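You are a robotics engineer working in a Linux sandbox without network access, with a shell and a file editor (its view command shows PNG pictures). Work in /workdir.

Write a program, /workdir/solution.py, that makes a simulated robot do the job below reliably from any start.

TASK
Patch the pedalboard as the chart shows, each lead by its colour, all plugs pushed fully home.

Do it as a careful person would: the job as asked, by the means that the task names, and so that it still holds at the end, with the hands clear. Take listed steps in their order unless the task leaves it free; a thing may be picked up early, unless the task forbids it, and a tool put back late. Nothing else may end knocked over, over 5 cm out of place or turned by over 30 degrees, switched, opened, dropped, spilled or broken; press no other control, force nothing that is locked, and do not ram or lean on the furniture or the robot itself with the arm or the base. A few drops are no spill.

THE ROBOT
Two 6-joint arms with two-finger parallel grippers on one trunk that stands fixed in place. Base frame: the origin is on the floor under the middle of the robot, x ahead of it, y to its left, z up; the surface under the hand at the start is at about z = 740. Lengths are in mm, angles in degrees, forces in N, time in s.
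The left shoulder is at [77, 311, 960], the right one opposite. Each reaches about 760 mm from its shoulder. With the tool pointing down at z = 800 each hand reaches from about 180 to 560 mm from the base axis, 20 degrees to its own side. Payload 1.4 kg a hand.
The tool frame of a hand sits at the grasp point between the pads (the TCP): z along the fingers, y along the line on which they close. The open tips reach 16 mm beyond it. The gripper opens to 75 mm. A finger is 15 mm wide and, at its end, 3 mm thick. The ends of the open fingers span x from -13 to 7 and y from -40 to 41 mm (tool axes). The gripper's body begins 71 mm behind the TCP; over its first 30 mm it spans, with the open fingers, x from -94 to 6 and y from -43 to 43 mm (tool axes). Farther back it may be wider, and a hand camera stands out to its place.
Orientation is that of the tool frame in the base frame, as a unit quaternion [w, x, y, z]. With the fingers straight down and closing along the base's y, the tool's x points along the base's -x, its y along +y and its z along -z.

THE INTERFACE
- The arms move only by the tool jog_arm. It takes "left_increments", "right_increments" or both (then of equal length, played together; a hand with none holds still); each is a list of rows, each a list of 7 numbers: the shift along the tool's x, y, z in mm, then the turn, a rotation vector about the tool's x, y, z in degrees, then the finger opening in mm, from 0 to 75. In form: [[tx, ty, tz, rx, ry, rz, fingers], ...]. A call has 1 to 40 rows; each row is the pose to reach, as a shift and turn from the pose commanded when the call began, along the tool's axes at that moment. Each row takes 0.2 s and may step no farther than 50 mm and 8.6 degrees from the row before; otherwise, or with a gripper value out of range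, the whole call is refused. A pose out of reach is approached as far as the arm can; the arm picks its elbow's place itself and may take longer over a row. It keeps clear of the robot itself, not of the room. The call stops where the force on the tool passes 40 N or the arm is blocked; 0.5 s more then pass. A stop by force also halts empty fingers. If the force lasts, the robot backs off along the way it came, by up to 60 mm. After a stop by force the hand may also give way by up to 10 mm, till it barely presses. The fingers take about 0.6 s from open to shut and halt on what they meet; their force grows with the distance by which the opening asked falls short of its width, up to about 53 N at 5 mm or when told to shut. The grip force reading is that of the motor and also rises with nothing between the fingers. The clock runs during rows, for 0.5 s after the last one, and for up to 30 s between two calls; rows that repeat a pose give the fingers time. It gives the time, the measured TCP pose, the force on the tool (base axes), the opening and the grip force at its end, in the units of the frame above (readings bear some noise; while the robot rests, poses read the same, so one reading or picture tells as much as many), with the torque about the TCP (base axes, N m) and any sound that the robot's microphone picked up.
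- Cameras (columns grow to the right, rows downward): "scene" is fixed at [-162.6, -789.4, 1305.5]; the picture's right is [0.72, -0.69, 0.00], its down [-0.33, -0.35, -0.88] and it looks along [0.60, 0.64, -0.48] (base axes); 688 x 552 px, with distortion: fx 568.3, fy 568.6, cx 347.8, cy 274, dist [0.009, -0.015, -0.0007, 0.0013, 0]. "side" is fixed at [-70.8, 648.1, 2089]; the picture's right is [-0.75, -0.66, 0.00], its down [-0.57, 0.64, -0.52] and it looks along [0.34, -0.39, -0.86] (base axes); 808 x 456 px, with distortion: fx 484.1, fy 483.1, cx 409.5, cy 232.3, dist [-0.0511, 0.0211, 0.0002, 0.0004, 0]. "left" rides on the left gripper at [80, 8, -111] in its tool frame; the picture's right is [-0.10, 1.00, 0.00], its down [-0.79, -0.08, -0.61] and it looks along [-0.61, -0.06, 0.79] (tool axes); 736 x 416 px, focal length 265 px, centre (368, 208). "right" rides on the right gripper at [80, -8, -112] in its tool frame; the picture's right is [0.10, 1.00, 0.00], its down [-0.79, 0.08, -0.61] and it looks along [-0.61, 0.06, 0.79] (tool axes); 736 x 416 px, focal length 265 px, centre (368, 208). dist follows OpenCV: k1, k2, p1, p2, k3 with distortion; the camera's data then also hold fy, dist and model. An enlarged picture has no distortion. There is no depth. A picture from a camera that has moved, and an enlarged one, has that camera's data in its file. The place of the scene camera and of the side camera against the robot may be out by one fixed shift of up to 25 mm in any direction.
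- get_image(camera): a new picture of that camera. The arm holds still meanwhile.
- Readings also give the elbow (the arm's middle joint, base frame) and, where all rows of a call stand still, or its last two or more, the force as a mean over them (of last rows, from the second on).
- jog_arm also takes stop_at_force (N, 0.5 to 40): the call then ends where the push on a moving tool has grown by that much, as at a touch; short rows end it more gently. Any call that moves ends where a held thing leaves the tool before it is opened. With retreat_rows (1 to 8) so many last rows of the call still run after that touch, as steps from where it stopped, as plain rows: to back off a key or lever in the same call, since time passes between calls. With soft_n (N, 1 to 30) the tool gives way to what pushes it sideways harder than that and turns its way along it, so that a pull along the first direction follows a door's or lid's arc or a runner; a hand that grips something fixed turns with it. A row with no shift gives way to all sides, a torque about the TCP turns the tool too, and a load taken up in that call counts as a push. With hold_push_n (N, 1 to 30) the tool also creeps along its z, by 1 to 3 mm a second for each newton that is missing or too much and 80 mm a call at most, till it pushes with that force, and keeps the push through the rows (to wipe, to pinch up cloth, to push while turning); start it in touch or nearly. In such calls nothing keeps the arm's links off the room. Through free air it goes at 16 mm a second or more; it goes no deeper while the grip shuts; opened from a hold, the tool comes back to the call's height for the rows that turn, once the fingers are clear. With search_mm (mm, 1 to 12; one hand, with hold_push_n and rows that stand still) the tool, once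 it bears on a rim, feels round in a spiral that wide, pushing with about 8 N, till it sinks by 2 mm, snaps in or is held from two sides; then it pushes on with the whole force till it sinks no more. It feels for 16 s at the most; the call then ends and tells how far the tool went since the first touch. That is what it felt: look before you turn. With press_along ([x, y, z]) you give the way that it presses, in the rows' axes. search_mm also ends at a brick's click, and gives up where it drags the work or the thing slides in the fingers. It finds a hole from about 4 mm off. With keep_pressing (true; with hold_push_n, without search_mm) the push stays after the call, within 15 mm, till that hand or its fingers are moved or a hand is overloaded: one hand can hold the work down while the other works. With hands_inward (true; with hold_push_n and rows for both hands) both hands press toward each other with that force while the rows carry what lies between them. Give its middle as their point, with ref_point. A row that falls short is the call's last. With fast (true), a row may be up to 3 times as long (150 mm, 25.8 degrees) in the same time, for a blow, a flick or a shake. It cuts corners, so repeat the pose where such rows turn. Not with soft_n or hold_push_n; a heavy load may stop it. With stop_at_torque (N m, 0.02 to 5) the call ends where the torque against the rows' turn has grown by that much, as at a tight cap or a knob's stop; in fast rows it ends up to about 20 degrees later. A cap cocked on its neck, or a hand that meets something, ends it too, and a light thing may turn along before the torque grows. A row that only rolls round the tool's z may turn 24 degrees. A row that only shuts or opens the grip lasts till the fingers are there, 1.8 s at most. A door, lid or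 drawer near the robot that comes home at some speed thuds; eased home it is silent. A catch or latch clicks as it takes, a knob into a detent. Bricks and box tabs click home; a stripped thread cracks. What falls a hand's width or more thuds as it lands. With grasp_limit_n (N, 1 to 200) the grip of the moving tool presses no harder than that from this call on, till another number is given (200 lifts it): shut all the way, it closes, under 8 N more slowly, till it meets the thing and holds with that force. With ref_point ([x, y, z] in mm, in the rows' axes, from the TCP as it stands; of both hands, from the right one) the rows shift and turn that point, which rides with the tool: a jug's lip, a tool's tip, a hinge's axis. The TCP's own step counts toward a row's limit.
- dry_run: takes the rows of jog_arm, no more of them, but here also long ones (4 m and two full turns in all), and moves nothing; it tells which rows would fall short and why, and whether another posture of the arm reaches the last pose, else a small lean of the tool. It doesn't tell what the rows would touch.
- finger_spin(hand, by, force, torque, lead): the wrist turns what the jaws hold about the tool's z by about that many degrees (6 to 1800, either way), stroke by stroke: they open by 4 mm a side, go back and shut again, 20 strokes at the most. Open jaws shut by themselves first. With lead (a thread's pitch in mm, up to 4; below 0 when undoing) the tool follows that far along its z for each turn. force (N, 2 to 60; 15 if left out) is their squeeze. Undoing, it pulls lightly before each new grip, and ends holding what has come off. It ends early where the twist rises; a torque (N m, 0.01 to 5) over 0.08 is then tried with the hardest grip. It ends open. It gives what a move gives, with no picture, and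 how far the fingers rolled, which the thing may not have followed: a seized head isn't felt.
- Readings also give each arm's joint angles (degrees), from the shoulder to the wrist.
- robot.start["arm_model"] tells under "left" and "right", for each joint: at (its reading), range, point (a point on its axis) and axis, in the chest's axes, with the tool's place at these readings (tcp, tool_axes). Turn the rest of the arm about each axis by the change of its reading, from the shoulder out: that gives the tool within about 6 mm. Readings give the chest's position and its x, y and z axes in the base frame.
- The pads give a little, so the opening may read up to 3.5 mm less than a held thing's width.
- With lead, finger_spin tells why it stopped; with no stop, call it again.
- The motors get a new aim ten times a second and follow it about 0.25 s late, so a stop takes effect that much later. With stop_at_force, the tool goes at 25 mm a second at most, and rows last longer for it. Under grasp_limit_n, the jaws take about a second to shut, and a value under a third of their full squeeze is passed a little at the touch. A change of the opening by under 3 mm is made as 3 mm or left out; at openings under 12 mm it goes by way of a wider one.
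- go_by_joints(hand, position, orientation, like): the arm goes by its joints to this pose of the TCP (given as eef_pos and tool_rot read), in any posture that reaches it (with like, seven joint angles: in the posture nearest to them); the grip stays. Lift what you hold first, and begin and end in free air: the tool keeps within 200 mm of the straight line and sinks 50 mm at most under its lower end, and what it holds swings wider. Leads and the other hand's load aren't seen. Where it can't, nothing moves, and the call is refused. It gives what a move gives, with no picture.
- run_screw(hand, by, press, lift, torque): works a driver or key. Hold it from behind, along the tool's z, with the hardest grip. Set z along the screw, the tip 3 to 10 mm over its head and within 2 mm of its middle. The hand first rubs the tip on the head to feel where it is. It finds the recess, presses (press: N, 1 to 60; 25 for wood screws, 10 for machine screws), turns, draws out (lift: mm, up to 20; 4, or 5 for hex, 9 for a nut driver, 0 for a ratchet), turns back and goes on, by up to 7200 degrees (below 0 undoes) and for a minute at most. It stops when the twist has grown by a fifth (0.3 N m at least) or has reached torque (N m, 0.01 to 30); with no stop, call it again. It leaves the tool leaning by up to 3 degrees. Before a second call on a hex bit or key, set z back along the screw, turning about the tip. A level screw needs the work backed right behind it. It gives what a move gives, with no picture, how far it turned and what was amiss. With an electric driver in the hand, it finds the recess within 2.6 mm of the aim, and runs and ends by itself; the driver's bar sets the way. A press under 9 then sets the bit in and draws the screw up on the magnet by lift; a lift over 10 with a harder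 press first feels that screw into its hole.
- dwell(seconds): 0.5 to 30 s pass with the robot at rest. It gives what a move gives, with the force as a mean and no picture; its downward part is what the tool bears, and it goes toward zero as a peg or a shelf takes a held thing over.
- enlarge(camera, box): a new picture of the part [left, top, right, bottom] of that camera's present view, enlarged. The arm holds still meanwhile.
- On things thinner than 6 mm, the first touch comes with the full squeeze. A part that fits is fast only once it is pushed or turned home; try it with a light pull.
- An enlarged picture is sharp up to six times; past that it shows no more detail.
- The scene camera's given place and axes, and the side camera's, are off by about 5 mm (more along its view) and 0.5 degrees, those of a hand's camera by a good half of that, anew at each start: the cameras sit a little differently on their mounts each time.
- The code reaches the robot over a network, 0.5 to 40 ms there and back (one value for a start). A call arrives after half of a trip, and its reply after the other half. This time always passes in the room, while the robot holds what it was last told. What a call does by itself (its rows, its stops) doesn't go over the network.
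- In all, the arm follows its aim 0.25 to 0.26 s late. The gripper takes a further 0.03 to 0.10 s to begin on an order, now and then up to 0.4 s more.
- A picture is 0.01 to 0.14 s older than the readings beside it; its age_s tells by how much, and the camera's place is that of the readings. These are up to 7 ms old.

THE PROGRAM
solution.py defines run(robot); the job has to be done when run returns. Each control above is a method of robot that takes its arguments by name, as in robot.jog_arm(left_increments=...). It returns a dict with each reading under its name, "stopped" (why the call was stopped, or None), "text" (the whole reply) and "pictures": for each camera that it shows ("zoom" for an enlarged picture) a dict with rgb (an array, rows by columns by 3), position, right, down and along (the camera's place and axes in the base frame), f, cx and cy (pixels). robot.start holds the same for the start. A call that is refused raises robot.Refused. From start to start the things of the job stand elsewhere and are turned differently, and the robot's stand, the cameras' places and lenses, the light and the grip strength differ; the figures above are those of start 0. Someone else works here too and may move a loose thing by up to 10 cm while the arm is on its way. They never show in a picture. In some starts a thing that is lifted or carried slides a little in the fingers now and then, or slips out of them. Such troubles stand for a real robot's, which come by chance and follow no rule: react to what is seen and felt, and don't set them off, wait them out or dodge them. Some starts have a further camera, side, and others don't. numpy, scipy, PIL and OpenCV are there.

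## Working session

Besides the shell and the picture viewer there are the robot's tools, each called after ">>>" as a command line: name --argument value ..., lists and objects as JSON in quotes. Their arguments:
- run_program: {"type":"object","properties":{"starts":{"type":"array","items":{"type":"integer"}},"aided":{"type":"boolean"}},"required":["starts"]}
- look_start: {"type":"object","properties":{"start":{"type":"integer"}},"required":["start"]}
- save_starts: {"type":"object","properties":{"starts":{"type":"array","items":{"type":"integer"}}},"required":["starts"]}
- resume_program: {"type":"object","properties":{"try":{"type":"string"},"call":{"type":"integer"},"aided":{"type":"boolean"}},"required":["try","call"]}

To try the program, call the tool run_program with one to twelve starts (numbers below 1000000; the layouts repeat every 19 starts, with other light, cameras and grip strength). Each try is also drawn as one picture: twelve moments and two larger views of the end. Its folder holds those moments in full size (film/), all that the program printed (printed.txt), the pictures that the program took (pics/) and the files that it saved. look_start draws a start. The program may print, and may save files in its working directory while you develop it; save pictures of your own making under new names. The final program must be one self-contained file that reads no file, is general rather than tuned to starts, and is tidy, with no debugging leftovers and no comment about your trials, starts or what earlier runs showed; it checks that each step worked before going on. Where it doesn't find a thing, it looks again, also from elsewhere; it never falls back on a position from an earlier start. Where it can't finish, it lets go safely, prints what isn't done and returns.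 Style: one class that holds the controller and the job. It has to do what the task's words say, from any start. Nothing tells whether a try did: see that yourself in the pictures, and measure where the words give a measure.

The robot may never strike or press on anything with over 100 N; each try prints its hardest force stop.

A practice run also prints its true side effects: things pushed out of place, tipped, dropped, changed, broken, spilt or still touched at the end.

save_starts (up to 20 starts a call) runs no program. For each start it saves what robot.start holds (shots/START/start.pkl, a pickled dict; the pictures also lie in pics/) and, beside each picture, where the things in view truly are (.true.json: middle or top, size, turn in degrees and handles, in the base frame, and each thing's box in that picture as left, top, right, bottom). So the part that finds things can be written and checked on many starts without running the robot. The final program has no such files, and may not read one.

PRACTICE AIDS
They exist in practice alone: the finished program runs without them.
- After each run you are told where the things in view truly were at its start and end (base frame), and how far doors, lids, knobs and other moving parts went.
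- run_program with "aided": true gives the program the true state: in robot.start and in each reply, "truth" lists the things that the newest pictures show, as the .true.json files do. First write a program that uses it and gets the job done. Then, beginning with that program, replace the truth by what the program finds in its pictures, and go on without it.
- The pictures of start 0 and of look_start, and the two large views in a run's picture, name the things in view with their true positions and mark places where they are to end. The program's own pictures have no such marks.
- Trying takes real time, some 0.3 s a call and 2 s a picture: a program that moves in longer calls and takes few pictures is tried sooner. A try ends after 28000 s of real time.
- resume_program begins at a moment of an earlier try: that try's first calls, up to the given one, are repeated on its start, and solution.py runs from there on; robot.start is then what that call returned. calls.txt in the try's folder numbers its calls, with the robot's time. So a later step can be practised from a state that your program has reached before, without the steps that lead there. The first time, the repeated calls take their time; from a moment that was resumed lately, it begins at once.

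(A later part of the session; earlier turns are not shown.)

```bash
cd /workdir; cat src/e_class.py
```

```text
class Patcher:
    """The controller of both arms, and the job."""

    def __init__(self, robot):
        self.robot = robot
        self.reading = dict(robot.start)
        self.arms = {hand: self.describe_arm(hand, 18 * n) for n, hand in enumerate(HANDS)}
        # One filter holds, for each arm, the joints' offsets, their drift with posture and their play,
        # and then the board's x, y, z and yaw.
        self.state = np.r_[np.tile(np.r_[np.zeros(12), np.full(6, 0.13)], 2), 0, 0, TABLE, 0]
        spread = np.r_[1.2, 1.5, 1.5, 3, 2.5, 3, np.full(6, DRIFT), np.full(6, 0.08)]
        self.covariance = np.diag(np.r_[spread, spread, 25, 25, 1, 5] ** 2)
        self.chart, self.plugged = {}, {}  # the two jacks of each colour; the colour in each jack
        self.lying = {colour: np.zeros(GROUND.shape[:2], np.float32) for colour in TINTS}
        self.last_seen, self.setbacks = {}, Counter()

    # ------------------------------------------------------------ readings and the true pose

    def describe_arm(self, hand, slot):
        start = self.robot.start
        model, frame = start["arm_model"][hand], np.array(start["chest axes"]).T
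        chest = start[hand + "_eef_pos"] - frame @ model["tcp"]
        arm = Record(hand=hand, slot=slot, zero=np.array(model["at"])[JOINTS], limits=np.array(model["range"])[JOINTS],
                     points=np.array(model["point"])[JOINTS] @ frame.T + chest,
                     axes=unit(np.array(model["axis"])[JOINTS] @ frame.T), tcp=frame @ model["tcp"] + chest,
                     tool=Rotation.from_matrix(frame @ np.array(model["tool_axes"]).T).as_matrix())
        crossing = arm.points[5] + arm.axes[5] * (arm.axes[5] @ (arm.points[4] - arm.points[5]))
        arm.wrist = arm.tool.T @ (arm.tcp - crossing)
        arm.q, arm.order, arm.play = arm.zero.copy(), arm.zero.copy(), np.zeros(6)
        arm.opening = float(np.clip(start[hand + "_gripper_width"], 0, 75))
        arm.friction = np.array([0.4, 1.1, 1.0, 1.8, 1.4, 1.4])
        arm.doubt = np.array([np.diag([0.3 * f, 0.4 * f]) ** 2 for f in arm.friction])
        picture = start["pictures"].get(hand) or self.robot.get_image(camera=hand)["pictures"][hand]
        view = view_of(picture)
        arm.eye, arm.gaze = arm.tool.T @ (view.place - arm.tcp), arm.tool.T @ view.axes
        arm.held, arm.parked = None, False
        arm.lens = Record(f=view.f, centre=view.centre, size=np.array(view.rgb.shape[1::-1]))
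        return arm

    def note(self, reply):
        """Takes in the readings of a reply."""
        self.reading.update(reply)
        for hand, arm in self.arms.items():
            q = np.array(self.reading[hand + "_joint angles"])[JOINTS]
            place, _, jac = forward(arm, q, True)
            miss = self.reading[hand + "_eef_pos"] - place
            q = q + np.linalg.solve(jac[:3].T @ jac[:3] + 9 * np.eye(6), jac[:3].T @ miss)
            travel = np.where(np.abs(q - arm.q) > 0.12, q - arm.q, 0)
            arm.play = np.clip(arm.play + travel / 0.25, -1, 1)
            keep = np.exp(-np.abs(travel) / 60 - np.abs(travel).sum() / 400)
            drift = np.arange(6, 12) + arm.slot
            self.state[drift] *= keep
            self.covariance[drift] *= keep[:, None]
            self.covariance[:, drift] *= keep
            self.covariance[drift, drift] += (1 - keep ** 2) * DRIFT ** 2
            arm.q = q
        return reply

    def joint_error(self, arm, state=None, play=None):
        offset, drift, slack = (self.state if state is None else state)[arm.slot:arm.slot + 18].reshape(3, 6)
        return offset + drift - slack * (arm.play if play is None else play)

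    def pose(self, arm, state=None):
        """The best estimate of where the tool truly is."""
        return forward(arm, arm.q + self.joint_error(arm, state))

    def board_frame(self, state=None):
        x, y, z, yaw = (self.state if state is None else state)[-4:]
        return np.array([x, y, z]), turn([0, 0, yaw])

    def width(self, arm):
        return self.reading[arm.hand + "_gripper_width"]

    def force(self, arm):
        return np.array(self.reading[arm.hand + "_contact_force"])

    # ------------------------------------------------------------ looking

    def in_tool(self, arm, view=None):
        """A view of this hand's camera, in the tool's frame."""
        return placed(view or arm.lens, arm.eye, arm.gaze)

    def in_world(self, arm, view=None, state=None):
        place, axes = self.pose(arm, state)
        return placed(view or arm.lens, place + axes @ arm.eye, axes @ arm.gaze)

    def in_board(self, arm, view=None, state=None):
        origin, axes = self.board_frame(state)
        view = self.in_world(arm, view, state)
        return placed(view, (view.place - origin) @ axes, axes.T @ view.axes)

    def look(self, arm, middle=None, zoom=1.0):
        """A new picture of the hand's camera, whole or enlarged about a pixel."""
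        if middle is None:
            picture = self.robot.get_image(camera=arm.hand)["pictures"][arm.hand]
        else:
            half = arm.lens.size / zoom / 2
            middle = np.clip(middle, half, arm.lens.size - half)
            box = [int(round(edge)) for edge in np.r_[middle - half, middle + half]]
            picture = self.robot.enlarge(camera=arm.hand, box=box)["pictures"]["zoom"]
        return self.in_world(arm, view_of(picture))

    def look_at(self, arm, place, span):
        """An enlarged picture that shows about span mm from top to bottom round a place."""
        camera = self.in_world(arm)
        zoom = arm.lens.size[1] * ((place - camera.place) @ camera.axes[:, 2]) / camera.f / span
        return self.look(arm, project(camera, place), np.clip(zoom, 1.2, 6))

    def own_fingers(self, arm, view, margin=2.5):
        """Mask of what the gripper hides in a view of its camera."""
        view, half = self.in_tool(arm, view), self.width(arm) / 2
        mask = np.zeros(view.rgb.shape[:2], np.uint8)
        for solid in [(FINGER + [0, half, 0]) * [1, side, 1] for side in (-1, 1)] + [PALM]:
            cv2.fillConvexPoly(mask, cv2.convexHull(np.round(project(view, solid)).astype(np.int32)), 1)
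        size = 2 * int(margin * view.f / 140) + 1
        return cv2.dilate(mask, np.ones((size, size), np.uint8))

    def centre_camera(self, arm):
        """Finds the camera's true place on its mount from the two open fingertips."""
        tips = np.array([[6, side * (self.width(arm) / 2 + 2.1), 16] for side in (-1, 1)])
        view = self.in_tool(arm, self.look(arm, project(self.in_tool(arm), tips).mean(0), 3))
        pixels = [fingertip(view, guess) for guess in project(view, tips)]
        if any(pixel is None for pixel in pixels):
            return False
        fit = least_squares(lambda x: (project(placed(view, view.place + x, view.axes), tips) - pixels).ravel(), np.zeros(3))
        self.trace("centre", shift=fit.x, miss=np.abs(fit.fun).max())
        if np.abs(fit.fun).max() > 3 or np.linalg.norm(fit.x) > 11:
            return False
        arm.eye = arm.eye + fit.x
        return True

    def hidden_board(self, arm, view):
        """Mask of what the gripper, the plugs and the cables hide of the board."""
        mask, maps = self.own_fingers(arm, view), colour_maps(view.rgb)
        if arm.held:
            cover_plug(mask, self.in_tool(arm, view), arm.held)
        for jack, colour in self.plugged.items():
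            cover_plug(mask, self.in_board(arm, view), plug_in_jack(jack, colour), COLLAR)
        leads = (sum(maps[colour] for colour in TINTS) > 0.5).astype(np.uint8)
        return mask | cv2.dilate(cv2.erode(leads, np.ones((3, 3), np.uint8)), np.ones((9, 9), np.uint8))

    def sight_board(self, arm, view, loaded=False):
        """Fits the board in a view and improves the filter with it, unless the arm is bent by a load.

        Returns the view in the board's frame, or None where the board was not recognised.
        """
        seen = self.in_board(arm, view)
        pivot = np.array([-40, np.clip(seen.place[1], -150, 150), 45])
        change = np.zeros((6, len(self.state)))
        for n in np.r_[arm.slot:arm.slot + 18, -4:0]:
            other = self.in_board(arm, view, self.state + 0.01 * np.eye(len(self.state))[n])
            spin = other.axes @ seen.axes.T
            change[:, n] = np.r_[turn_of(spin), other.place - pivot - spin @ (seen.place - pivot)] / 0.01
        before = change @ self.covariance @ change.T + np.diag(np.repeat([1.0, 3.0] if loaded else [0.08, 0.2], 3) ** 2)
        step, after, agree, sought = fit_board(seen, pivot, before, self.hidden_board(arm, view))
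        self.trace("board", view=nudged(seen, step, pivot), step=step, agree=agree, sought=sought, sd=np.sqrt(np.diag(after)))
        if agree < max(30, 0.42 * sought):
            return None
        if not loaded:
            gain = self.covariance @ change.T @ np.linalg.inv(before)
            self.state = self.state + gain @ step
            self.covariance = self.covariance - gain @ (before - after) @ gain.T
        return nudged(seen, step, pivot)

    def doubt_board(self, shift):
        """Allows for the board having slid by about that many mm."""
        self.covariance[-4:, -4:] += np.diag([shift, shift, 0, shift / 4]) ** 2

    # ------------------------------------------------------------ moving

    def send(self, arm, orders, **options):
        """Plays a list of joint orders as rows; tells whether they all ran."""
        arm.parked = False
        while len(orders):
            place, axes = forward(arm, arm.order)
            rows = []
            for order in orders[:40]:
                there, there_axes = forward(arm, order)
                spin = turn_of(axes.T @ there_axes)
                if np.linalg.norm(spin) > 120:
                    break
                rows.append([float(v) for v in np.r_[(there - place) @ axes, spin, arm.opening]])
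            reply = self.note(self.robot.jog_arm(**{arm.hand + "_increments": rows}, **options))
            arm.order, orders = np.array(orders[len(rows) - 1]), orders[len(rows):]
            if reply["stopped"]:
                self.trace("stop", text=reply["stopped"])
                arm.order = arm.q.copy()
                arm.doubt[:, 0, 0] += arm.friction ** 2
                return False
        return True

    def follow(self, arm, path, pace=25.0, rest=0, load=0.0, **options):
        """Moves through joint readings; each order leads by the joint's friction, which is learnt on the way."""
        start, orders, order = arm.q.copy(), [], arm.order
        lead, last = np.clip((arm.order - arm.q) / arm.friction, -1, 1), arm.q
        for q in path:
            lead = np.where(np.abs(q - last) > 0.06, np.sign(q - last), 0.7 * lead)
            goal = q + lead * arm.friction + load
            (a, a_axes), (b, b_axes) = forward(arm, order), forward(arm, goal)
            count = int(max(np.linalg.norm(b - a) / pace, np.linalg.norm(turn_of(a_axes.T @ b_axes)) / min(7, pace / 2))) + 1
            orders += list(np.linspace(order, goal, count + 1)[1:])
            order, before, last = goal, last, q
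        if not self.send(arm, orders + [order] * rest, **options):
            return False
        if not np.any(load):
            self.learn_friction(arm, np.where(np.abs(last - before) > 0.06, lead, 0), arm.q - start, last - arm.q)
        return True

    @staticmethod
    def learn_friction(arm, lead, moved, short):
        """A small filter for each joint: how far the order is out of step, and how wide the friction band is."""
        for n in np.flatnonzero(lead):
            if abs(moved[n]) < 0.08 and short[n] * lead[n] < 0:
                continue
            row = np.array([1, lead[n]])
            doubt = arm.doubt[n] + np.diag([0.03, 0.07]) ** 2 * arm.friction[n] ** 2
            noise = arm.friction[n] * (0.25 if abs(moved[n]) > 4 else 0.1)
            gain = doubt @ row / (row @ doubt @ row + noise ** 2)
            step = gain * np.clip(arm.order[n] - arm.q[n] - lead[n] * arm.friction[n], -4, 4)
            arm.order[n] -= step[0]
            arm.friction[n] = np.clip(arm.friction[n] + step[1], 0.1, 6)
            arm.doubt[n] = doubt - np.outer(gain, row @ doubt)

    def joints_for(self, arm, place, axes, margin=1.0):
        """The joint readings at which the tool truly has that pose, or None."""
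        q = inverse(arm, place, axes)
        if q is None:
            return None
        q = q - self.joint_error(arm, play=0)
        q = q - self.joint_error(arm, play=np.clip(arm.play + (q - arm.q) / 0.4, -1, 1)) + self.joint_error(arm, play=0)
        room = np.minimum(q - arm.limits[:, 0], arm.limits[:, 1] - q) - arm.friction
        read, read_axes = forward(arm, q)
        stand = min(off_stand(place + axes @ arm.eye) + 8, off_stand(read + read_axes @ arm.eye))
        return q if min(room.min(), stand / 2) >= margin else None

    @staticmethod
    def bearing(arm, place):
        return heading(place - arm.points[0])

    def line(self, arm, place, axes, spacing=20.0, start=None):
        """Joint readings along a straight move of the tool that turns the way the wrist allows, or None."""
        here, here_axes = start or self.pose(arm)
        first, last = self.bearing(arm, here), self.bearing(arm, place)
        swing = wrap(yaw_of(axes) - last) - wrap(yaw_of(here_axes) - first) + wrap(last - first)
        rest = turn_of(turn(-swing * UP) @ axes @ here_axes.T)
        count = int(max(np.linalg.norm(place - here) / spacing, (abs(swing) + np.linalg.norm(rest)) / 6)) + 1
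        path = [self.joints_for(arm, here + (place - here) * s, turn(swing * s * UP) @ turn(rest * s) @ here_axes, -1.0)
                for s in np.linspace(0, 1, count + 1)[1:]]
        return None if any(q is None for q in path) else path

    def move(self, arm, place, axes=None, pace=20.0, **options):
        path = self.line(arm, np.asarray(place, float), self.pose(arm)[1] if axes is None else axes, pace * 0.9)
        return path is not None and self.follow(arm, path, pace, **options)

    def settle(self, arm, place, axes, tolerance=0.7, point=np.zeros(3), tries=6):
        """Corrects the pose until a point of the tool is within tolerance of its goal; returns the miss."""
        goal = place + axes @ point
        for attempt in range(tries + 1):
            here, here_axes, jac = forward(arm, arm.q + self.joint_error(arm), True)
            miss, spin = goal - here - here_axes @ point, turn_of(axes @ here_axes.T)
            if attempt == tries or (np.linalg.norm(miss) < tolerance and np.linalg.norm(spin) < 1 + tolerance):
                break
            jac[:3] += np.radians(np.cross(jac[3:].T, here_axes @ point)).T
            weight = np.array([1, 1, 1, 0.6, 0.6, 0.6])
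            jac = jac * weight[:, None]
            step = np.linalg.solve(jac.T @ jac + np.diag([1, 3, 3, 0.2, 0.2, 0.1]), jac.T @ (np.r_[miss, spin] * weight))
            if not self.follow(arm, [arm.q + step], pace=12):
                break
        self.trace("settle", tries=attempt, miss=miss, spin=spin)
        return np.linalg.norm(miss)

    def grip(self, arm, opening):
        if opening != arm.opening:
            arm.opening = float(opening)
            self.send(arm, [arm.order] * 3)
```

```bash
cd /workdir; cat src/f_job.py
```

```text
    def through(self, arm, poses, spacing=30.0):
        """Joint readings along straight moves through these poses, or None."""
        path, start = [], self.pose(arm)
        for pose in poses:
            leg = self.line(arm, *pose, spacing, start)
            if leg is None:
                return None
            path, start = path + leg, pose
        return path

    def travel(self, arm, place, axes, height=TABLE + 135):
        """Goes up, over and down to a pose; the way bends toward easy reach where it has to."""
        here, here_axes = self.pose(arm)
        place = np.asarray(place, float)
        if np.linalg.norm(place[:2] - here[:2]) < 25:
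            height = 0
        for bend in (0, 15, 40, 80):
            over = [self.within_reach(arm, np.r_[spot[:2], max(spot[2], height)], bend) for spot in (here, place)]
            poses = [(over[0], here_axes), (over[1], axes), (place, axes)]
            if bend:
                middle = self.within_reach(arm, (over[0] + over[1]) / 2, 2 * bend)
                poses.insert(1, (middle, tool_axes(self.bearing(arm, middle), 20)))
            path = self.through(arm, poses)
            if path is not None:
                return self.follow(arm, path, 35)
        self.trace("no way", start=here, stop=place)
        return False

    @staticmethod
    def within_reach(arm, place, step):
        """A place moved by up to step toward the distance from the shoulder at which the arm is freest."""
        out = (place - arm.points[0]) * [1, 1, 0]
        return place + unit(out) * np.clip(330 - np.linalg.norm(out), -step, step)

    def take_turn(self, hand):
        """Parks the other arm at its side, and returns this one."""
        for other in self.arms.values():
            if other.hand != hand and not other.parked:
                self.park(other)
        return self.arms[hand]

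    def park(self, arm):
        arm.parked = self.travel(arm, [290, SIDE[arm.hand] * 490, 970], tool_axes(SIDE[arm.hand] * 20, 12))

    # ------------------------------------------------------------ room to work

    def on_board(self, points):
        origin, axes = self.board_frame()
        return (points - origin) @ axes

    def from_board(self, points):
        origin, axes = self.board_frame()
        return origin + np.asarray(points, float) @ axes.T

    def headroom(self, points, margin):
        """How far the lowest of these points is above the board, the plugs in it and the chart."""
        local = self.on_board(points)[:, None]
        blocks = np.array(BLOCKS + [(-100, JACKS[jack, 1] - 7, -54, JACKS[jack, 1] + 7, 55) for jack in self.plugged])
        over = ((local[..., :2] > blocks[:, :2] - margin) & (local[..., :2] < blocks[:, 2:4] + margin)).all(2)
        return np.where(over, local[..., 2] - blocks[:, 4], 99).min()

    def hand_fits(self, arm, place, axes, opening):
        """Whether the hand can come down to a pose without meeting the board or the table."""
        fingers = np.vstack([(FINGER_SKIN + [0, opening / 2, 0]) * [1, side, 1] for side in (-1, 1)])
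        camera = place + axes @ arm.eye - 22 * UP
        return (self.headroom(place + fingers @ axes.T, 1) > -5 and self.headroom(place + PALM @ axes.T, 10) > 10
                and self.headroom(camera[None], 28) > 6 and camera[2] > TABLE + 12)

    def clutter(self, points, colours):
        """The share of these points on the table that have one of these leads lying there."""
        cells = np.clip((points[..., :2] - CORNER) / CELL + 0.5, 0, np.array(GROUND.shape[:2]) - 1).astype(int)
        return sum(self.lying[colour][cells[..., 0], cells[..., 1]].mean() for colour in colours)

    @staticmethod
    def footprint(place, way, along, aside):
        """A grid of points beside and along a lying plug."""
        side = np.cross(UP, way)
        return np.array([place + s * way + sign * t * side for s in along for t in aside for sign in (-1, 1)])

    # ------------------------------------------------------------ finding things

    def find_board(self, arm):
        """Looks for the board from above, as if it had never been seen."""
        self.grip(arm, 75)
        for x, y in ((420, 100), (390, -20), (420, 230), (330, 100)):
            if not self.travel(arm, [x, SIDE[arm.hand] * y, 950], tool_axes(0, 15)):
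                continue
            view = self.look(arm)
            guess, score = guess_board(view, self.own_fingers(arm, view))
            self.trace("guess", guess=guess, score=score)
            if score > 0.3:
                self.state[[-4, -3, -1]] = guess
                self.doubt_board(20)
                if self.sight_board(arm, view):
                    return True
        return False

    def calibrate(self, arm):
        """Learns the camera's place on its mount, and the arm's offsets from views of the board."""
        side, centred, sighted = SIDE[arm.hand], False, 0
        self.grip(arm, 75)
        for x, y, z, yaw, lean in ((-100, 60, 210, 0, 15), (-170, 210, 140, -5, 5), (-140, 210, 135, -40, 25),
                                   (-140, 60, 135, 20, 28), (-190, 280, 150, 40, 5), (-150, 120, 170, -20, 20)):
            if centred and sighted >= 4:
                break
            place = self.from_board([x, side * y, z])
            axes = tool_axes(side * yaw, lean)
            place = next((spot for spot in (self.within_reach(arm, place, step) for step in (0, 30, 60, 100, 140))
                          if self.joints_for(arm, spot, axes, 3) is not None), None)
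            if place is not None and self.travel(arm, place, axes):
                centred = centred or (lean < 10 and self.centre_camera(arm))
                sighted += self.sight_board(arm, self.look(arm)) is not None
        return sighted >= 2

    def survey(self, spot):
        """Looks down on a spot of the table with the nearer hand, and maps the leads there."""
        arm = self.nearer_arm(spot)
        self.take_turn(arm.hand)
        self.grip(arm, 75)
        for step, lean in product((0, 25, 50, 90, 130, 180, 240), (0, 10)):
            place = self.within_reach(arm, np.r_[spot[:2], TABLE + 160], step)
            axes = tool_axes(0.6 * self.bearing(arm, place), lean)
            if self.joints_for(arm, place, axes, 3) is not None and self.travel(arm, place, axes):
                break
        view = self.look(arm)
        maps, at = colour_maps(view.rgb), project(view, GROUND)
        local = self.on_board(GROUND)
        seen = (inside(view, at) & (sample(self.own_fingers(arm, view), at) == 0)
                & (np.linalg.norm(GROUND - view.place, axis=-1) < 480) & ((local[..., 0] < -56) | (np.abs(local[..., 1]) > 230)))
        for colour, lying in self.lying.items():
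            lying[seen] = sample(maps[colour], at)[seen]
        return arm, view, maps

    def nearer_arm(self, spot):
        """The arm at work if it reaches a spot with ease, else the nearer one."""
        return min(self.arms.values(), key=lambda arm: max(np.linalg.norm((spot - arm.points[0])[:2]), 430) + 20 * arm.parked)

    def loose_plugs(self, arm, view, maps, colour):
        """The plugs of a colour that a survey shows lying about."""
        seated = [project(view, self.from_board(plug_in_jack(jack, colour).place))
                  for jack in self.plugged if self.plugged[jack] == colour]
        return [plug for plug in find_plugs(view, maps, colour) if plug.place[0] > 150
                and all(np.linalg.norm(project(view, plug.place) - pixel) > 14 for pixel in seated)]

    def locate(self, colour, count):
        """Searches the table for the loose plugs of a colour, beginning where that lead was last seen."""
        side = np.sign(JACKS[list(self.chart[colour]), 1].sum())
        stations = [self.from_board([x, y * side, 0]) for x, y in
                    ((-90, 450), (-190, 450), (30, 450), (-170, 230), (-170, 0), (-170, -230), (-130, -450), (30, -450))]
        spots = list(self.last_seen.get(colour, []))
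        spots += sorted(stations, key=lambda spot: np.linalg.norm(spot - spots[0])) if spots else stations
        found, over, spare = [], set(), 3
        while spots and len(found) < count and spare:
            arm, view, maps = self.survey(spots.pop(0))
            spare -= bool(found)
            for plug in self.loose_plugs(arm, view, maps, colour):
                if len(found) < count and all(np.linalg.norm(plug.place - other.place) > 22 or other.view is view for other in found):
                    seen = self.examine(arm, plug, 6)
                    if seen is None:
                        spots.insert(0, plug.place) if len(spots) < 6 else None
                    elif all(np.linalg.norm(seen.place - other.place) > 12 for other in found):
                        seen.view = view
                        found.append(seen)
            over |= {other for other in TINTS if other != colour and found and lies_under(maps, colour, other)}
        if found:
            self.last_seen[colour] = [np.mean([plug.place for plug in found], 0)]
        self.trace("located", colour=colour, plugs=[(plug.place.round(), round(heading(plug.way))) for plug in found], over=over)
        return found, over

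    def examine(self, arm, plug, doubt):
        """Looks closely at a loose plug that lies within doubt mm of where it was thought to be; or None."""
        view = self.look_at(arm, plug.place, 60 + 2 * doubt)
        maps = colour_maps(view.rgb)
        slopes = np.clip(slope_of(plug.way) + np.array([-12, 0, 12]), -80, 80)
        found = [other for other in find_plugs(view, maps, plug.colour, plug.place[2], slopes)
                 if np.linalg.norm(other.place - plug.place) < doubt + 10]
        if not found:
            self.trace("examine", found=None)
            return None
        found = min(found, key=lambda other: np.linalg.norm(other.place - plug.place))
        hidden = self.own_fingers(arm, view, 0.5)
        found = max((fit_plug(view, moved(found, np.r_[(found.place - view.place) * depth, 0, 0]), [8, 8, 5, 10, 10], hidden)
                     for depth in (0, -0.06, 0.06)), key=lambda other: other.share)
        self.trace("examine", place=found.place, yaw=heading(found.way), slope=slope_of(found.way), score=found.score,
                   share=found.share, sd=found.spread, view=view, plug=found)
        return found if found.share > 0.4 else None

    # ------------------------------------------------------------ plugs in the hand

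    @staticmethod
    def grasp_pose(plug, sense, lean):
        """The tool's pose that holds a barrel with the pin away from the camera (sense 1) or toward it (-1)."""
        axes = tool_axes(heading(sense * plug.way), lean + slope_of(sense * plug.way))
        hold = np.array([0.08 * lean - 0.5, 0, 8.7 + 0.07 * lean])
        return plug.place - (4.5 if sense > 0 else 0.0) * plug.way - axes @ hold, axes

    def can_grasp(self, arm, plug, sense, lean, margin=3.0):
        place, axes = self.grasp_pose(plug, sense, lean)
        return (all(self.joints_for(arm, place + rise * UP, axes, margin) is not None for rise in (0, 55))
                and self.hand_fits(arm, place, axes, 30))

    def grasp_cost(self, arm, plug, sense, lean):
        """Grows with the cables where the fingers will close, and with what went wrong with this grasp before."""
        lanes = self.footprint(plug.place, plug.way, range(-14, 9, 2), range(9, 22, 2))
        return (60 * self.clutter(lanes, set(TINTS) - {plug.colour})
                + 4 * self.setbacks[plug.colour, arm.hand, sense, lean, round(heading(plug.way) / 30)]
                + 2 * self.setbacks[plug.colour, tuple(np.round(plug.place[:2] / 30))])

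    def pick(self, arm, plug, sense, lean):
        """Takes a loose plug by its barrel and lifts it a little; tells whether it is in the hand."""
        self.take_turn(arm.hand)
        self.setbacks.update([(plug.colour, arm.hand, sense, lean, round(heading(plug.way) / 30)),
                              (plug.colour, tuple(np.round(plug.place[:2] / 30)))])
        place, axes = self.grasp_pose(plug, sense, lean)
        self.grip(arm, 50)
        if not self.travel(arm, place + 55 * UP, axes):
            return False
        for height, doubt in ((24, 22), (0, 8)):
            plug = self.examine(arm, plug, doubt)
            if plug is None or not self.can_grasp(arm, plug, sense, lean, -1.0):
                return False
            place, axes = self.grasp_pose(plug, sense, lean)
            arm.opening = 30.0
            if not self.move(arm, place + (height + 1) * UP, axes, pace=10):
                return False
            self.settle(arm, place + height * UP, axes, 1.2 if height else 0.8, tries=3)
        plug = self.examine(arm, plug, 4) or plug
        self.settle(arm, *self.grasp_pose(plug, sense, lean), 1.0, tries=2)
        self.grip(arm, 0)
        place, axes = self.pose(arm)
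        arm.held = Record(colour=plug.colour, place=(plug.place - place) @ axes * [1, 0, 1],
                          way=unit(plug.way @ axes * [1, 0, 1]), up=UP @ axes, sense=sense, origin=plug)
        self.trace("picked", w=self.width(arm), F=self.force(arm), place=arm.held.place, way=arm.held.way, sense=sense, lean=lean)
        if self.holds(arm) and self.move(arm, place + 30 * UP, axes, pace=8) and self.holds(arm):
            return True
        self.release(arm, 34)
        return False

    def holds(self, arm):
        return arm.held is not None and 11 < self.width(arm) < 15.5

    def check_hold(self, arm, view):
        """Measures in a view how a plug held by its rear sits in the fingers; tells whether it was made out."""
        view, best = self.in_tool(arm, view), None
        for slide, tilt in ((0, 0), (4, 0), (-4, 0), (0, 8), (0, -8), (8, 0), (-8, 0), (0, 16), (0, -16)):
            fit = fit_plug(view, moved(arm.held, np.r_[slide * arm.held.way, 0, tilt]), [2, 0.5, 2, 1, 8], reach=2.5, sides=False)
            best = fit if best is None or fit.share > best.share + 0.05 else best
            if best.share > 0.72:
                break
        self.trace("hold", place=best.place, pitch=slope_of(best.way), share=best.share, sd=best.spread, view=view, plug=best)
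        if best.share > 0.5:
            arm.held = best
        return best.share > 0.5

    @staticmethod
    def pose_holding(held, place, way):
        """The tool's pose that gives a held plug this place and way."""
        ahead, mine = held.sense * way, held.sense * held.way
        aside, across = unit(np.cross(UP, ahead)), unit(np.array([0, 1, 0]) - mine * mine[1])
        axes = np.array([ahead, aside, np.cross(ahead, aside)]).T @ np.array([mine, across, np.cross(mine, across)])
        return place - axes @ held.place, axes

    def nearest_holding(self, arm, place, way):
        """Like pose_holding, but the plug turns less and tilts where the wrist cannot do it; or None."""
        axes = self.pose_holding(arm.held, place, way)[1]
        twist = wrap(yaw_of(axes) - self.bearing(arm, place))
< truncated lines 268-302 >
..., (20, 30, 10, 40)):
            if self.can_grasp(arm, plug, sense, lean):
                others = [other.place for other in plugs if other is not plug]
                curl = np.sign(np.cross(plug.way, others[0] - plug.place)[2]) if others else SIDE[arm.hand]
                cost = (self.grasp_cost(arm, plug, sense, lean) + abs(lean - 22) / 15 + 1.5 * (curl != SIDE[arm.hand])
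                        + np.linalg.norm((plug.place - arm.points[0])[:2]) / 150)
                options.append((cost, arm, plug, sense, lean, curl))
        if not options:
            return False
        _, arm, plug, sense, lean, curl = min(options, key=lambda option: option[0])
        if self.pick(arm, plug, sense, lean):
            if len(jacks) == 2:
                self.lay_lead(arm, curl)
            else:
                self.set_down(arm, *self.staging_spot(arm, jacks[0]))
        return True

    def lay_lead(self, arm, curl):
        """Lifts the whole lead and lays it across in front of the board, where its own bend turns both pins to the board.

        Curl is 1 if the cable bends round to the left of the held plug, and -1 if to the right.
        """
        colour, side, start = arm.held.colour, SIDE[arm.hand], self.held_plug(arm)
        options = []
        for x, y, slant in product(range(240, 441, 25), range(0, 481, 30), (-30, -15, 0, 15)):
            touch = np.array([x, self.state[-3] + side * y, TABLE + RADIUS])
            way = toward(curl * (slant - 90))
            end = touch + 255 * way
            ends = np.vstack([self.footprint(end, way, range(-20, 51, 10), (0, 12, 24)),
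                              self.footprint(touch, way, range(-20, 81, 10), (0, 15, 30))])
            if min(end[0], x) < 235 or self.headroom(ends - RADIUS * UP, 8) < 0:
                continue
            outer = max(side * self.on_board(np.array([touch, end]))[:, 1])
            cost = (100 * self.clutter(ends, set(TINTS) - {colour}) + abs(outer - 330) / 60 + abs(slant + 10) / 20
                    + 40 * self.clutter(self.footprint(touch, way, range(80, 230, 10), (0, 20, 40)), set(TINTS) - {colour})
                    + max(0, 340 - x) / 40 + max(0, 280 - end[0]) / 25)
            options.append((cost, touch, way))
        for cost, touch, way in sorted(options, key=lambda option: option[0])[:60]:
            poses = self.laying_path(arm, start, touch, way)
            if poses:
                self.trace("lay", touch=touch, way=heading(way), cost=cost)
                if self.carry(arm, poses, 18):
                    self.lying[colour][:] = 0
                    self.last_seen[colour] = [touch + 150 * way, touch, touch + 255 * way]
                    return self.release(arm, 40)
                break
        self.set_down(arm, arm.held.origin.place, arm.held.origin.way)

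    def laying_path(self, arm, start, touch, way):
        """Poses that raise the lead till it hangs free, touch its other plug down, and lay the cable along a way."""
        top = self.nearest_holding(arm, touch + 95 * way + 348 * UP, way)
        if top is None:
            return None
        boot = -unit((top[1] @ arm.held.way) * [1, 1, 0])
        poses = []
        for rise in (120, 220, 300):
            spots = (start.place + (touch - start.place) * share * [1, 1, 0] + rise * UP for share in np.arange(0, 1.1, 0.2))
            poses.append(next(filter(None, (self.nearest_holding(arm, spot, start.way) for spot in spots)), None))
        poses.append(self.nearest_holding(arm, touch - 95 * boot + 348 * UP, -boot))
        poses += [self.nearest_holding(arm, touch + out * way + rise * UP, way)
                  for out, rise in ((150, 295), (205, 238), (250, 163), (272, 83), (268, 28))]
        if any(pose is None for pose in poses):
            return None
        last = unit((poses[-1][1] @ arm.held.way) * [1, 1, 0])
        poses.append(self.pose_holding(arm.held, touch + 255 * way + UP, last))
        fits = last @ way > 0.6 and self.hand_fits(arm, *poses[-1], 40) and self.through(arm, poses) is not None
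        return poses if fits else None

    def staging_spot(self, arm, jack):
        """A place and way for the held plug, whose other end is plugged in, from which a hand can take it to its jack."""
        colour, origin = arm.held.colour, arm.held.origin
        anchor = JACKS[sum(self.chart[colour]) - jack, 1]
        side, options = np.sign(JACKS[jack, 1] - anchor), []
        for x, y, yaw in product(range(-230, -109, 15), range(90, 241, 25), range(10, 91, 15)):
            place, way = self.from_board([x, anchor + side * y, RADIUS]), toward(self.state[-1] + side * yaw)
            ground = self.footprint(place, way, range(-30, 51, 8), (0, 8, 16))
            if place[0] > 235 and self.headroom(ground - RADIUS * UP, 2) >= 0:
                cost = 60 * self.clutter(ground, set(TINTS) - {colour}) + abs(yaw - 0.25 * y) / 15 + abs(y - 170) / 60
                options.append((cost + 2 * self.setbacks[colour, tuple(np.round(place[:2] / 30))], place, way))
        options.sort(key=lambda option: option[0])
        for springs in ((0, -18, 18), (0, -8, 8), (0,)):
            for _, place, way in options:
                pose = self.pose_holding(arm.held, place, way)
                if self.joints_for(arm, *pose, 2) is not None and self.hand_fits(arm, *pose, 40) and all(
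                        self.plan_plugging([Record(colour=colour, place=place, way=turn(spring * UP) @ way)], [jack])
                        for spring in springs):
                    self.trace("stage", place=place, way=heading(way), springs=springs)
                    return place, way
        return origin.place, origin.way

    # ------------------------------------------------------------ the jacks

    def before_jack(self, held, jack, gap, rise=0.0):
        """The tool's pose with the pin's tip that far in front of a jack."""
        return self.pose_holding(held, self.from_board(JACKS[jack] + [-gap - TIP, 0, rise]), self.board_frame()[1][:, 0])

    def plan_plugging(self, plugs, jacks):
        """The best arm, plug, lean and jack for plugging in at once, or None."""
        options = []
        for plug, arm, lean in product(plugs, self.arms.values(), (24, 18, 30, 37, 14)):
            if not self.can_grasp(arm, plug, 1, lean):
                continue
            place, axes = self.grasp_pose(plug, 1, lean)
            held = Record(place=(plug.place - place) @ axes, way=plug.way @ axes, sense=1)
            others = [other.place for other in plugs if other is not plug]
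            for jack in jacks:
                poses = [self.before_jack(held, jack, gap, rise) for gap, rise in ((20, 35), (12, 0), (-DEPTH - 12, 0))]
                if any(self.joints_for(arm, *pose, 2.5) is None for pose in poses):
                    continue
                cost = (self.grasp_cost(arm, plug, 1, lean) + abs(lean - 25) / 8 + 3 * (lean < 16)
                        + max(np.linalg.norm((poses[1][0] - arm.points[0])[:2]), 400) / 60)
                if others:
                    curl = np.sign(np.cross(plug.way, others[0] - plug.place)[2])
                    cost += 6 * (curl * (JACKS[sum(jacks) - jack, 1] - JACKS[jack, 1]) < 0)
                    cost -= np.linalg.norm(others[0] - self.from_board(JACKS[jack])) / 40
                options.append((cost, arm, plug, lean, jack))
        return min(options, key=lambda option: option[0])[1:] if options else None

    def tip_offset(self, arm, jack):
        """Where the pin's tip is, from the mouth of a jack, in the board's axes."""
        plug = self.held_plug(arm)
        return self.on_board(plug.place + TIP * plug.way) - JACKS[jack]

    def watch(self, arm, jack):
        """One picture of both the held plug and its jack."""
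        return self.look_at(arm, (self.held_plug(arm).place + self.from_board(JACKS[jack])) / 2, 130)

    def bring(self, arm, jack):
        """Carries the held plug to a point above and before its jack, and finds the board from there."""
        here = self.held_plug(arm)
        poses = [self.nearest_holding(arm, np.r_[here.place[:2], TABLE + 82], here.way), self.before_jack(arm.held, jack, 20, 35)]
        if poses[0] is None or not self.carry(arm, poses):
            return False
        view = self.look(arm)
        for shift in (0.7, 5, 15):
            self.doubt_board(shift)
            if self.sight_board(arm, view):
                return True
        return False

    def aim(self, arm, jack):
        """Brings the pin's tip to the mouth of a jack, looking at both on the way."""
        for gap, tolerance in ((12, 1.5), (4, 0.8), (4, 0.5), (4, 0.5)):
            tip, goal = arm.held.place + TIP * arm.held.way, self.before_jack(arm.held, jack, gap)
            if abs(self.tip_offset(arm, jack)[0] + gap) > 5 and not self.carry(arm, [goal], 10):
                return False
            self.settle(arm, *goal, tolerance, tip, 4)
            view = self.watch(arm, jack)
            if not (self.holds(arm) and self.check_hold(arm, view) and self.sight_board(arm, view)):
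                return False
            offset = self.tip_offset(arm, jack)
            self.trace("aim", gap=gap, off=offset, way=self.held_plug(arm).way @ self.board_frame()[1])
            if gap < 5 and np.linalg.norm(offset[1:]) < 0.9:
                break
        return True

    def push(self, arm, jack, depth, newtons):
        """Orders a depth in the jack together with the joints' yield under a push along the plug."""
        place, axes = self.before_jack(arm.held, jack, -depth)
        q = self.joints_for(arm, place, axes, -2.0)
        if q is None:
            return False
        jac = forward(arm, q, True)[2]
        force = newtons * axes @ arm.held.way
        torque = (np.degrees(jac[:3]).T @ force + jac[3:].T @ np.cross(axes @ arm.held.place, force)) / 1000
        return self.follow(arm, [q], pace=8, rest=1, load=torque / STIFFNESS)

    def seen_gap(self, arm, jack):
        """How far the held plug still stands out of its jack, and how far the board has slid; or None."""
        view = self.watch(arm, jack)
        self.check_hold(arm, view)
        seen = self.sight_board(arm, view, loaded=True)
        if seen is None:
            return None
        sight = seen.axes @ arm.gaze.T @ (arm.held.place - arm.eye)
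        barrel = seen.place + sight * (JACKS[jack, 2] - seen.place[2]) / sight[2]
        slid = (self.in_board(arm, view).place - seen.place)[0]
        self.trace("gap", gap=JACKS[jack, 0] - COLLAR - barrel[0], slid=slid, off=self.tip_offset(arm, jack), F=self.force(arm), jack=jack,
                   lateral=seen.place + sight - JACKS[jack])
        return JACKS[jack, 0] - COLLAR - barrel[0], slid

    def seat(self, arm, jack):
        """Pushes the aimed plug home; tells whether its pin is in the jack."""
        for depth in (1, 5, 10):
            self.push(arm, jack, depth, 0)
        for newtons in (2, 4, 6, 8, 10, 12, 14, 16):
            depth = self.tip_offset(arm, jack)[0]
            self.trace("push", n=newtons, depth=depth)
            if newtons > 4 and depth < 4:
                return False
            if not self.push(arm, jack, min(depth + 3, DEPTH + 3), newtons):
                break
            seen = self.seen_gap(arm, jack)
            if seen and (seen[0] < 0.3 or seen[1] > 8):
                break
        self.push(arm, jack, self.tip_offset(arm, jack)[0] - 1, 0)
        return True

    def plug_in(self, arm, jack):
        """Takes the held plug to a jack and pushes it in, or else puts it back."""
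        colour = arm.held.colour
        self.lying[colour][:] = 0
        self.last_seen[colour] = [self.from_board([-170, JACKS[sum(self.chart[colour]) - jack, 1] * 2 - JACKS[jack, 1], 0]),
                                  arm.held.origin.place]
        if self.bring(arm, jack):
            for _ in range(3):
                if not self.aim(arm, jack):
                    break
                if self.seat(arm, jack):
                    self.release(arm, 27)
                    self.plugged[jack] = colour
                    self.doubt_board(4)
                    self.inspect(arm, jack)
                    return True
                self.carry(arm, [self.before_jack(arm.held, jack, 10)], 6)
        self.set_down(arm, arm.held.origin.place, arm.held.origin.way)
        return False

    def inspect(self, arm, jack):
        """Looks down on a jack; returns how far its plug stands out, or None where none is seen in it."""
        colour = self.plugged[jack]
        self.grip(arm, 60)
        for lean, back in product((0, 10, 20), (0, 25, 50)):
            pose = self.from_board(JACKS[jack] + [-15 - back, 0, 75]), tool_axes(self.state[-1], lean)
            if self.joints_for(arm, *pose, 2) is not None and self.travel(arm, *pose):
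                break
        self.sight_board(arm, self.look(arm))
        view = self.look_at(arm, self.from_board(JACKS[jack] - [10, 0, 0]), 100)
        view = self.sight_board(arm, view)
        if view is None:
            return None
        fit = max((fit_plug(view, plug_in_jack(jack, colour, gap), [4, 0.6, 0.4, 2, 2]) for gap in range(0, 25, 4)), key=lambda fit: fit.share)
        gap = JACKS[jack, 0] - COLLAR - fit.place[0]
        self.trace("inspect", jack=jack, gap=gap, share=fit.share, place=fit.place - JACKS[jack], way=fit.way, view=view, plug=fit)
        return gap if fit.share > 0.4 else None

    # ------------------------------------------------------------ the job

    def patch(self, colour, waiting):
        """Plugs in both ends of a lead; a waiting lead that lies on top of it goes first."""
        for _ in range(12):
            jacks = [jack for jack in self.chart[colour] if jack not in self.plugged]
            if not jacks:
                return
            plugs, over = self.locate(colour, len(jacks))
            first = [other for other in waiting if other in over]
            if first:
                waiting.remove(first[0])
                self.patch(first[0], waiting)
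                continue
            plan = self.plan_plugging(plugs, jacks)
            if plan:
                arm, plug, lean, jack = plan
                self.trace("plan", hand=arm.hand, colour=colour, lean=lean, jack=jack)
                if self.pick(arm, plug, 1, lean):
                    self.plug_in(arm, jack)
            elif not self.restage(plugs, jacks):
                return

    def run(self):
        if not any(self.find_board(self.take_turn(hand)) for hand in HANDS):
            return
        for hand in HANDS:
            self.calibrate(self.take_turn(hand))
        self.chart = dict(red=(0, 2), yellow=(3, 6), green=(4, 7), blue=(1, 5))
        waiting = sorted(self.chart, key=lambda colour: -np.ptp(JACKS[list(self.chart[colour]), 1]))
        while waiting:
            self.patch(waiting.pop(0), waiting)
        for arm in self.arms.values():
            self.park(arm)

    def trace(self, tag, **data):
        pass
```

```bash
cd /workdir; sed -n 262,305p src/f_job.py; cat dev/dbg.py dev/lg.sh dev/tools.py dev/mont.py tmp/full.py
```

```text
        return place - axes @ held.place, axes

    def nearest_holding(self, arm, place, way):
        """Like pose_holding, but the plug turns less and tilts where the wrist cannot do it; or None."""
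        axes = self.pose_holding(arm.held, place, way)[1]
        twist = wrap(yaw_of(axes) - self.bearing(arm, place))
        for less, tilt in sorted(product(np.arange(0, 1, 0.12), (0, 10, 20, 30)), key=lambda pair: 100 * pair[0] + pair[1]):
            eased = turn(-less * twist * UP) @ axes @ turn([0, -tilt, 0])
            if self.joints_for(arm, place - eased @ arm.held.place, eased, 3) is not None:
                return place - eased @ arm.held.place, eased
        return None

    def held_plug(self, arm):
        place, axes = self.pose(arm)
        return Record(colour=arm.held.colour, place=place + axes @ arm.held.place, way=axes @ arm.held.way, up=UP)

    def carry(self, arm, poses, pace=15):
        """Moves the held plug through these poses of the tool; tells whether it got there."""
        path = self.through(arm, poses, 0.9 * pace)
        return path is not None and self.follow(arm, path, pace) and self.holds(arm)

    def release(self, arm, opening):
        """Opens the fingers and lifts them off the plug."""
        self.grip(arm, opening)
        arm.held = None
        any(self.move(arm, self.within_reach(arm, self.pose(arm)[0] + 50 * UP, step), pace=10) for step in (0, 10, 25))

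    def set_down(self, arm, place, way):
        """Puts the held plug on the table."""
        if self.holds(arm):
            height = max(self.held_plug(arm).place[2], place[2] + 30)
            self.carry(arm, [self.pose_holding(arm.held, np.r_[place[:2], z], way) for z in (height, place[2] + 1)])
        self.last_seen[arm.held.colour] = [self.held_plug(arm).place]
        self.release(arm, 40)

    # ------------------------------------------------------------ laying leads ready

    def restage(self, plugs, jacks):
        """Moves a lead so that its plugs can be taken from behind."""
        options = []
        for plug, arm, sense, lean in product(plugs, self.arms.values(), (-1, 1), (20, 30, 10, 40)):
            if self.can_grasp(arm, plug, sense, lean):
                others = [other.place for other in plugs if other is not plug]
                curl = np.sign(np.cross(plug.way, others[0] - plug.place)[2]) if others else SIDE[arm.hand]
import pickle, time, glob, os
class Debug(Patcher):
    def __init__(s,robot):
        s.tr=[]; s.moves=[]; s.out=open('log.txt','w'); s.truth=robot.start.get('truth'); s.calls=0
        class Proxy:
            start=robot.start; Refused=robot.Refused
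            def __getattr__(p,name):
                def f(**k):
                    r=getattr(robot,name)(**k); s.calls+=1
                    if r.get('truth') is not None: s.truth=r['truth']
                    return r
                return f
        super().__init__(Proxy())
    def say(s,*a):
        with np.printoptions(precision=2,suppress=True,linewidth=220): print(f'[{s.calls}]',*a,file=s.out,flush=True)
    def trace(s,tag,**d):
        d2={k:(Record(**{a:b for a,b in vars(v).items() if a!='rgb'}) if isinstance(v,Record) else v) for k,v in d.items()}
        s.tr.append(dict(tag=tag,call=s.calls,t=s.reading['t'],truth=s.truth,state=s.state.copy(),arms={h:dict(q=a.q.copy(),order=a.order.copy(),play=a.play.copy(),friction=a.friction.copy(),eye=a.eye.copy(),gaze=a.gaze.copy(),w=s.width(a),pose=s.pose(a)) for h,a in s.arms.items()},**d2))
        with np.printoptions(precision=2,suppress=True,linewidth=220):
            s.say(tag,' '.join(f'{k}={round(float(v),2) if isinstance(v,(float,np.floating)) else v}' for k,v in d.items() if not isinstance(v,Record) and not k.startswith('_')))
        if tag in ('gap','inspect','aim'): s.say('   TRUE',s.true_gap(d.get('jack',getattr(s,'jack',0))))
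    def plug_in(s,arm,jack): s.jack=jack; return super().plug_in(arm,jack)
    def true_gap(s,jack):
        T=s.truth or []
        b=[t for t in T if t['name']=='pedalboard']
        if not b: return None
        b=b[0]; R=turn([0,0,b['yaw']+90]); out=[]
        for t in T:
            if 'patch plug' in t['name']:
                l=(np.array(t['centre'])-[b['centre'][0],b['centre'][1],740])@R-JACKS[jack]
                if np.linalg.norm(l)<70 and abs(l[1])<15: out.append((l.round(1),t.get('tilt'),t.get('yaw')))
        return b['centre'],b['yaw'],out
    def look(s,arm,*a,**k):
        v=super().look(arm,*a,**k); s.trace('look',hand=arm.hand,view=v); return v
    def send(s,arm,orders,**k):
        ok=super().send(arm,orders,**k)
        s.moves.append(dict(hand=arm.hand,call=s.calls,order=np.array(orders[-1]),q=arm.q.copy(),F=s.force(arm),M=np.array(s.reading[arm.hand+'_torque']),ok=ok,t=s.reading['t'],pose=s.pose(arm),w=s.width(arm),text=s.reading['text']))
        return ok
    def save(s): pickle.dump(s.moves,open('moves.pkl','wb')); s.save2()
    def save2(s): pickle.dump(s.tr,open('trace.pkl','wb'))
#!/bin/bash
# lg.sh run [pattern]
grep -v '\] look' /workdir/runs/$1/log.txt | grep -E "${2:-.}" | cut -c1-${3:-230}
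import sys; sys.path.insert(0,'/workdir/dev')
import sol
from sol import *
import pickle,json,glob,os
np.set_printoptions(precision=2,suppress=True,linewidth=200)
def load(f):
    d=json.load(open(f[:-4]+'.json')); d['rgb']=cv2.imread(f)[...,::-1]; return view_of(d)
def P(start):
    class Rb: pass
    r=Rb(); r.start=pickle.load(open(f'/workdir/shots/{start}/start.pkl','rb')); return Patcher(r)
def canvas(v,k=1): return cv2.resize(np.ascontiguousarray(v.rgb[...,::-1]).astype(np.uint8),None,fx=k,fy=k,interpolation=cv2.INTER_CUBIC)
def dots(im,v,pts,k=1,col=(255,255,255),r=1):
    for p in project(v,np.asarray(pts)): cv2.circle(im,tuple(np.round(((p+.5)*k-.5)*16).astype(int).tolist()),r*16,col,-1,cv2.LINE_AA,4)
def ring(p,s,r):
    a=np.linspace(0,6.283,24,endpoint=False)[:,None];u=unit(np.cross(p.way,[.1,.2,1]));w=np.cross(p.way,u)
    return p.place+s*p.way+r*(np.cos(a)*u+np.sin(a)*w)
def draw_plug(im,v,p,k=1):
    dots(im,v,plug_outline(v.place,p,unit(v.place-p.place)@p.way<-.35,True)[0],k)
    for s,r in((sol.COLLAR,6.6),(sol.COLLAR,3.15),(sol.TIP,1.8),(sol.BOOT,2.6)): dots(im,v,ring(p,s,r),k,(255,0,255))
def load_run(run):
    run='/workdir/runs/'+run
    tr=pickle.load(open(run+'/trace.pkl','rb'))
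    files=sorted(glob.glob(run+'/pics/*.png'),key=lambda f:int(os.path.basename(f).split('_')[0]))
    looks=[t for t in tr if t['tag']=='look']
    mine=[f for f in files if ('zoom' in f or 'left' in f or 'right' in f) and '/000_' not in f]
    if len(looks)!=len(mine): print('pictures',len(looks),len(mine))
    pic={t['call']:f for t,f in zip(looks,mine)}
    return tr,pic
def with_rgb(v,f):
    v.rgb=cv2.imread(f)[...,::-1].astype(np.float32); return v
def true_plugs(t,colour=None):
    out=[]
    for p in t['truth'] or []:
        if 'patch plug' in p['name'] and (colour is None or p['name'].startswith(colour)):
            h=np.radians(p['yaw']-90); s=np.radians(p.get('tilt',90)-90)
            way=np.array([np.cos(h)*np.cos(s),np.sin(h)*np.cos(s),np.sin(s)])
            out.append(Record(colour=p['name'].split()[0],centre=np.array(p['centre']),place=np.array(p['centre'])-11.3*way,way=way,up=UP))
    return out
def true_board(t):
    b=[p for p in t['truth'] or [] if p['name']=='pedalboard']
    return (np.array([*b[0]['centre'][:2],740]),turn([0,0,b[0]['yaw']+90])) if b else None
import sys,cv2,numpy as np,os
# usage: mont.py out cols width files...
out,cols,w=sys.argv[1],int(sys.argv[2]),int(sys.argv[3])
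ims=[]
for f in sys.argv[4:]:
    im=cv2.imread(f); im=cv2.resize(im,(w,int(w*im.shape[0]/im.shape[1])),interpolation=cv2.INTER_AREA)
    cv2.putText(im,os.path.basename(f)[:-4],(4,16),0,0.5,(0,255,255),1); ims.append(im)
rows=[]
for i in range(0,len(ims),cols):
    l=ims[i:i+cols]; h=max(a.shape[0] for a in l); c=np.zeros((h,w*cols,3),np.uint8)
    for j,a in enumerate(l): c[:a.shape[0],j*w:(j+1)*w]=a
    rows.append(c)
cv2.imwrite(out,np.vstack(rows),[1,90])
def run(robot):
    d=Debug(robot)
    try: d.run()
    finally: d.save()
```

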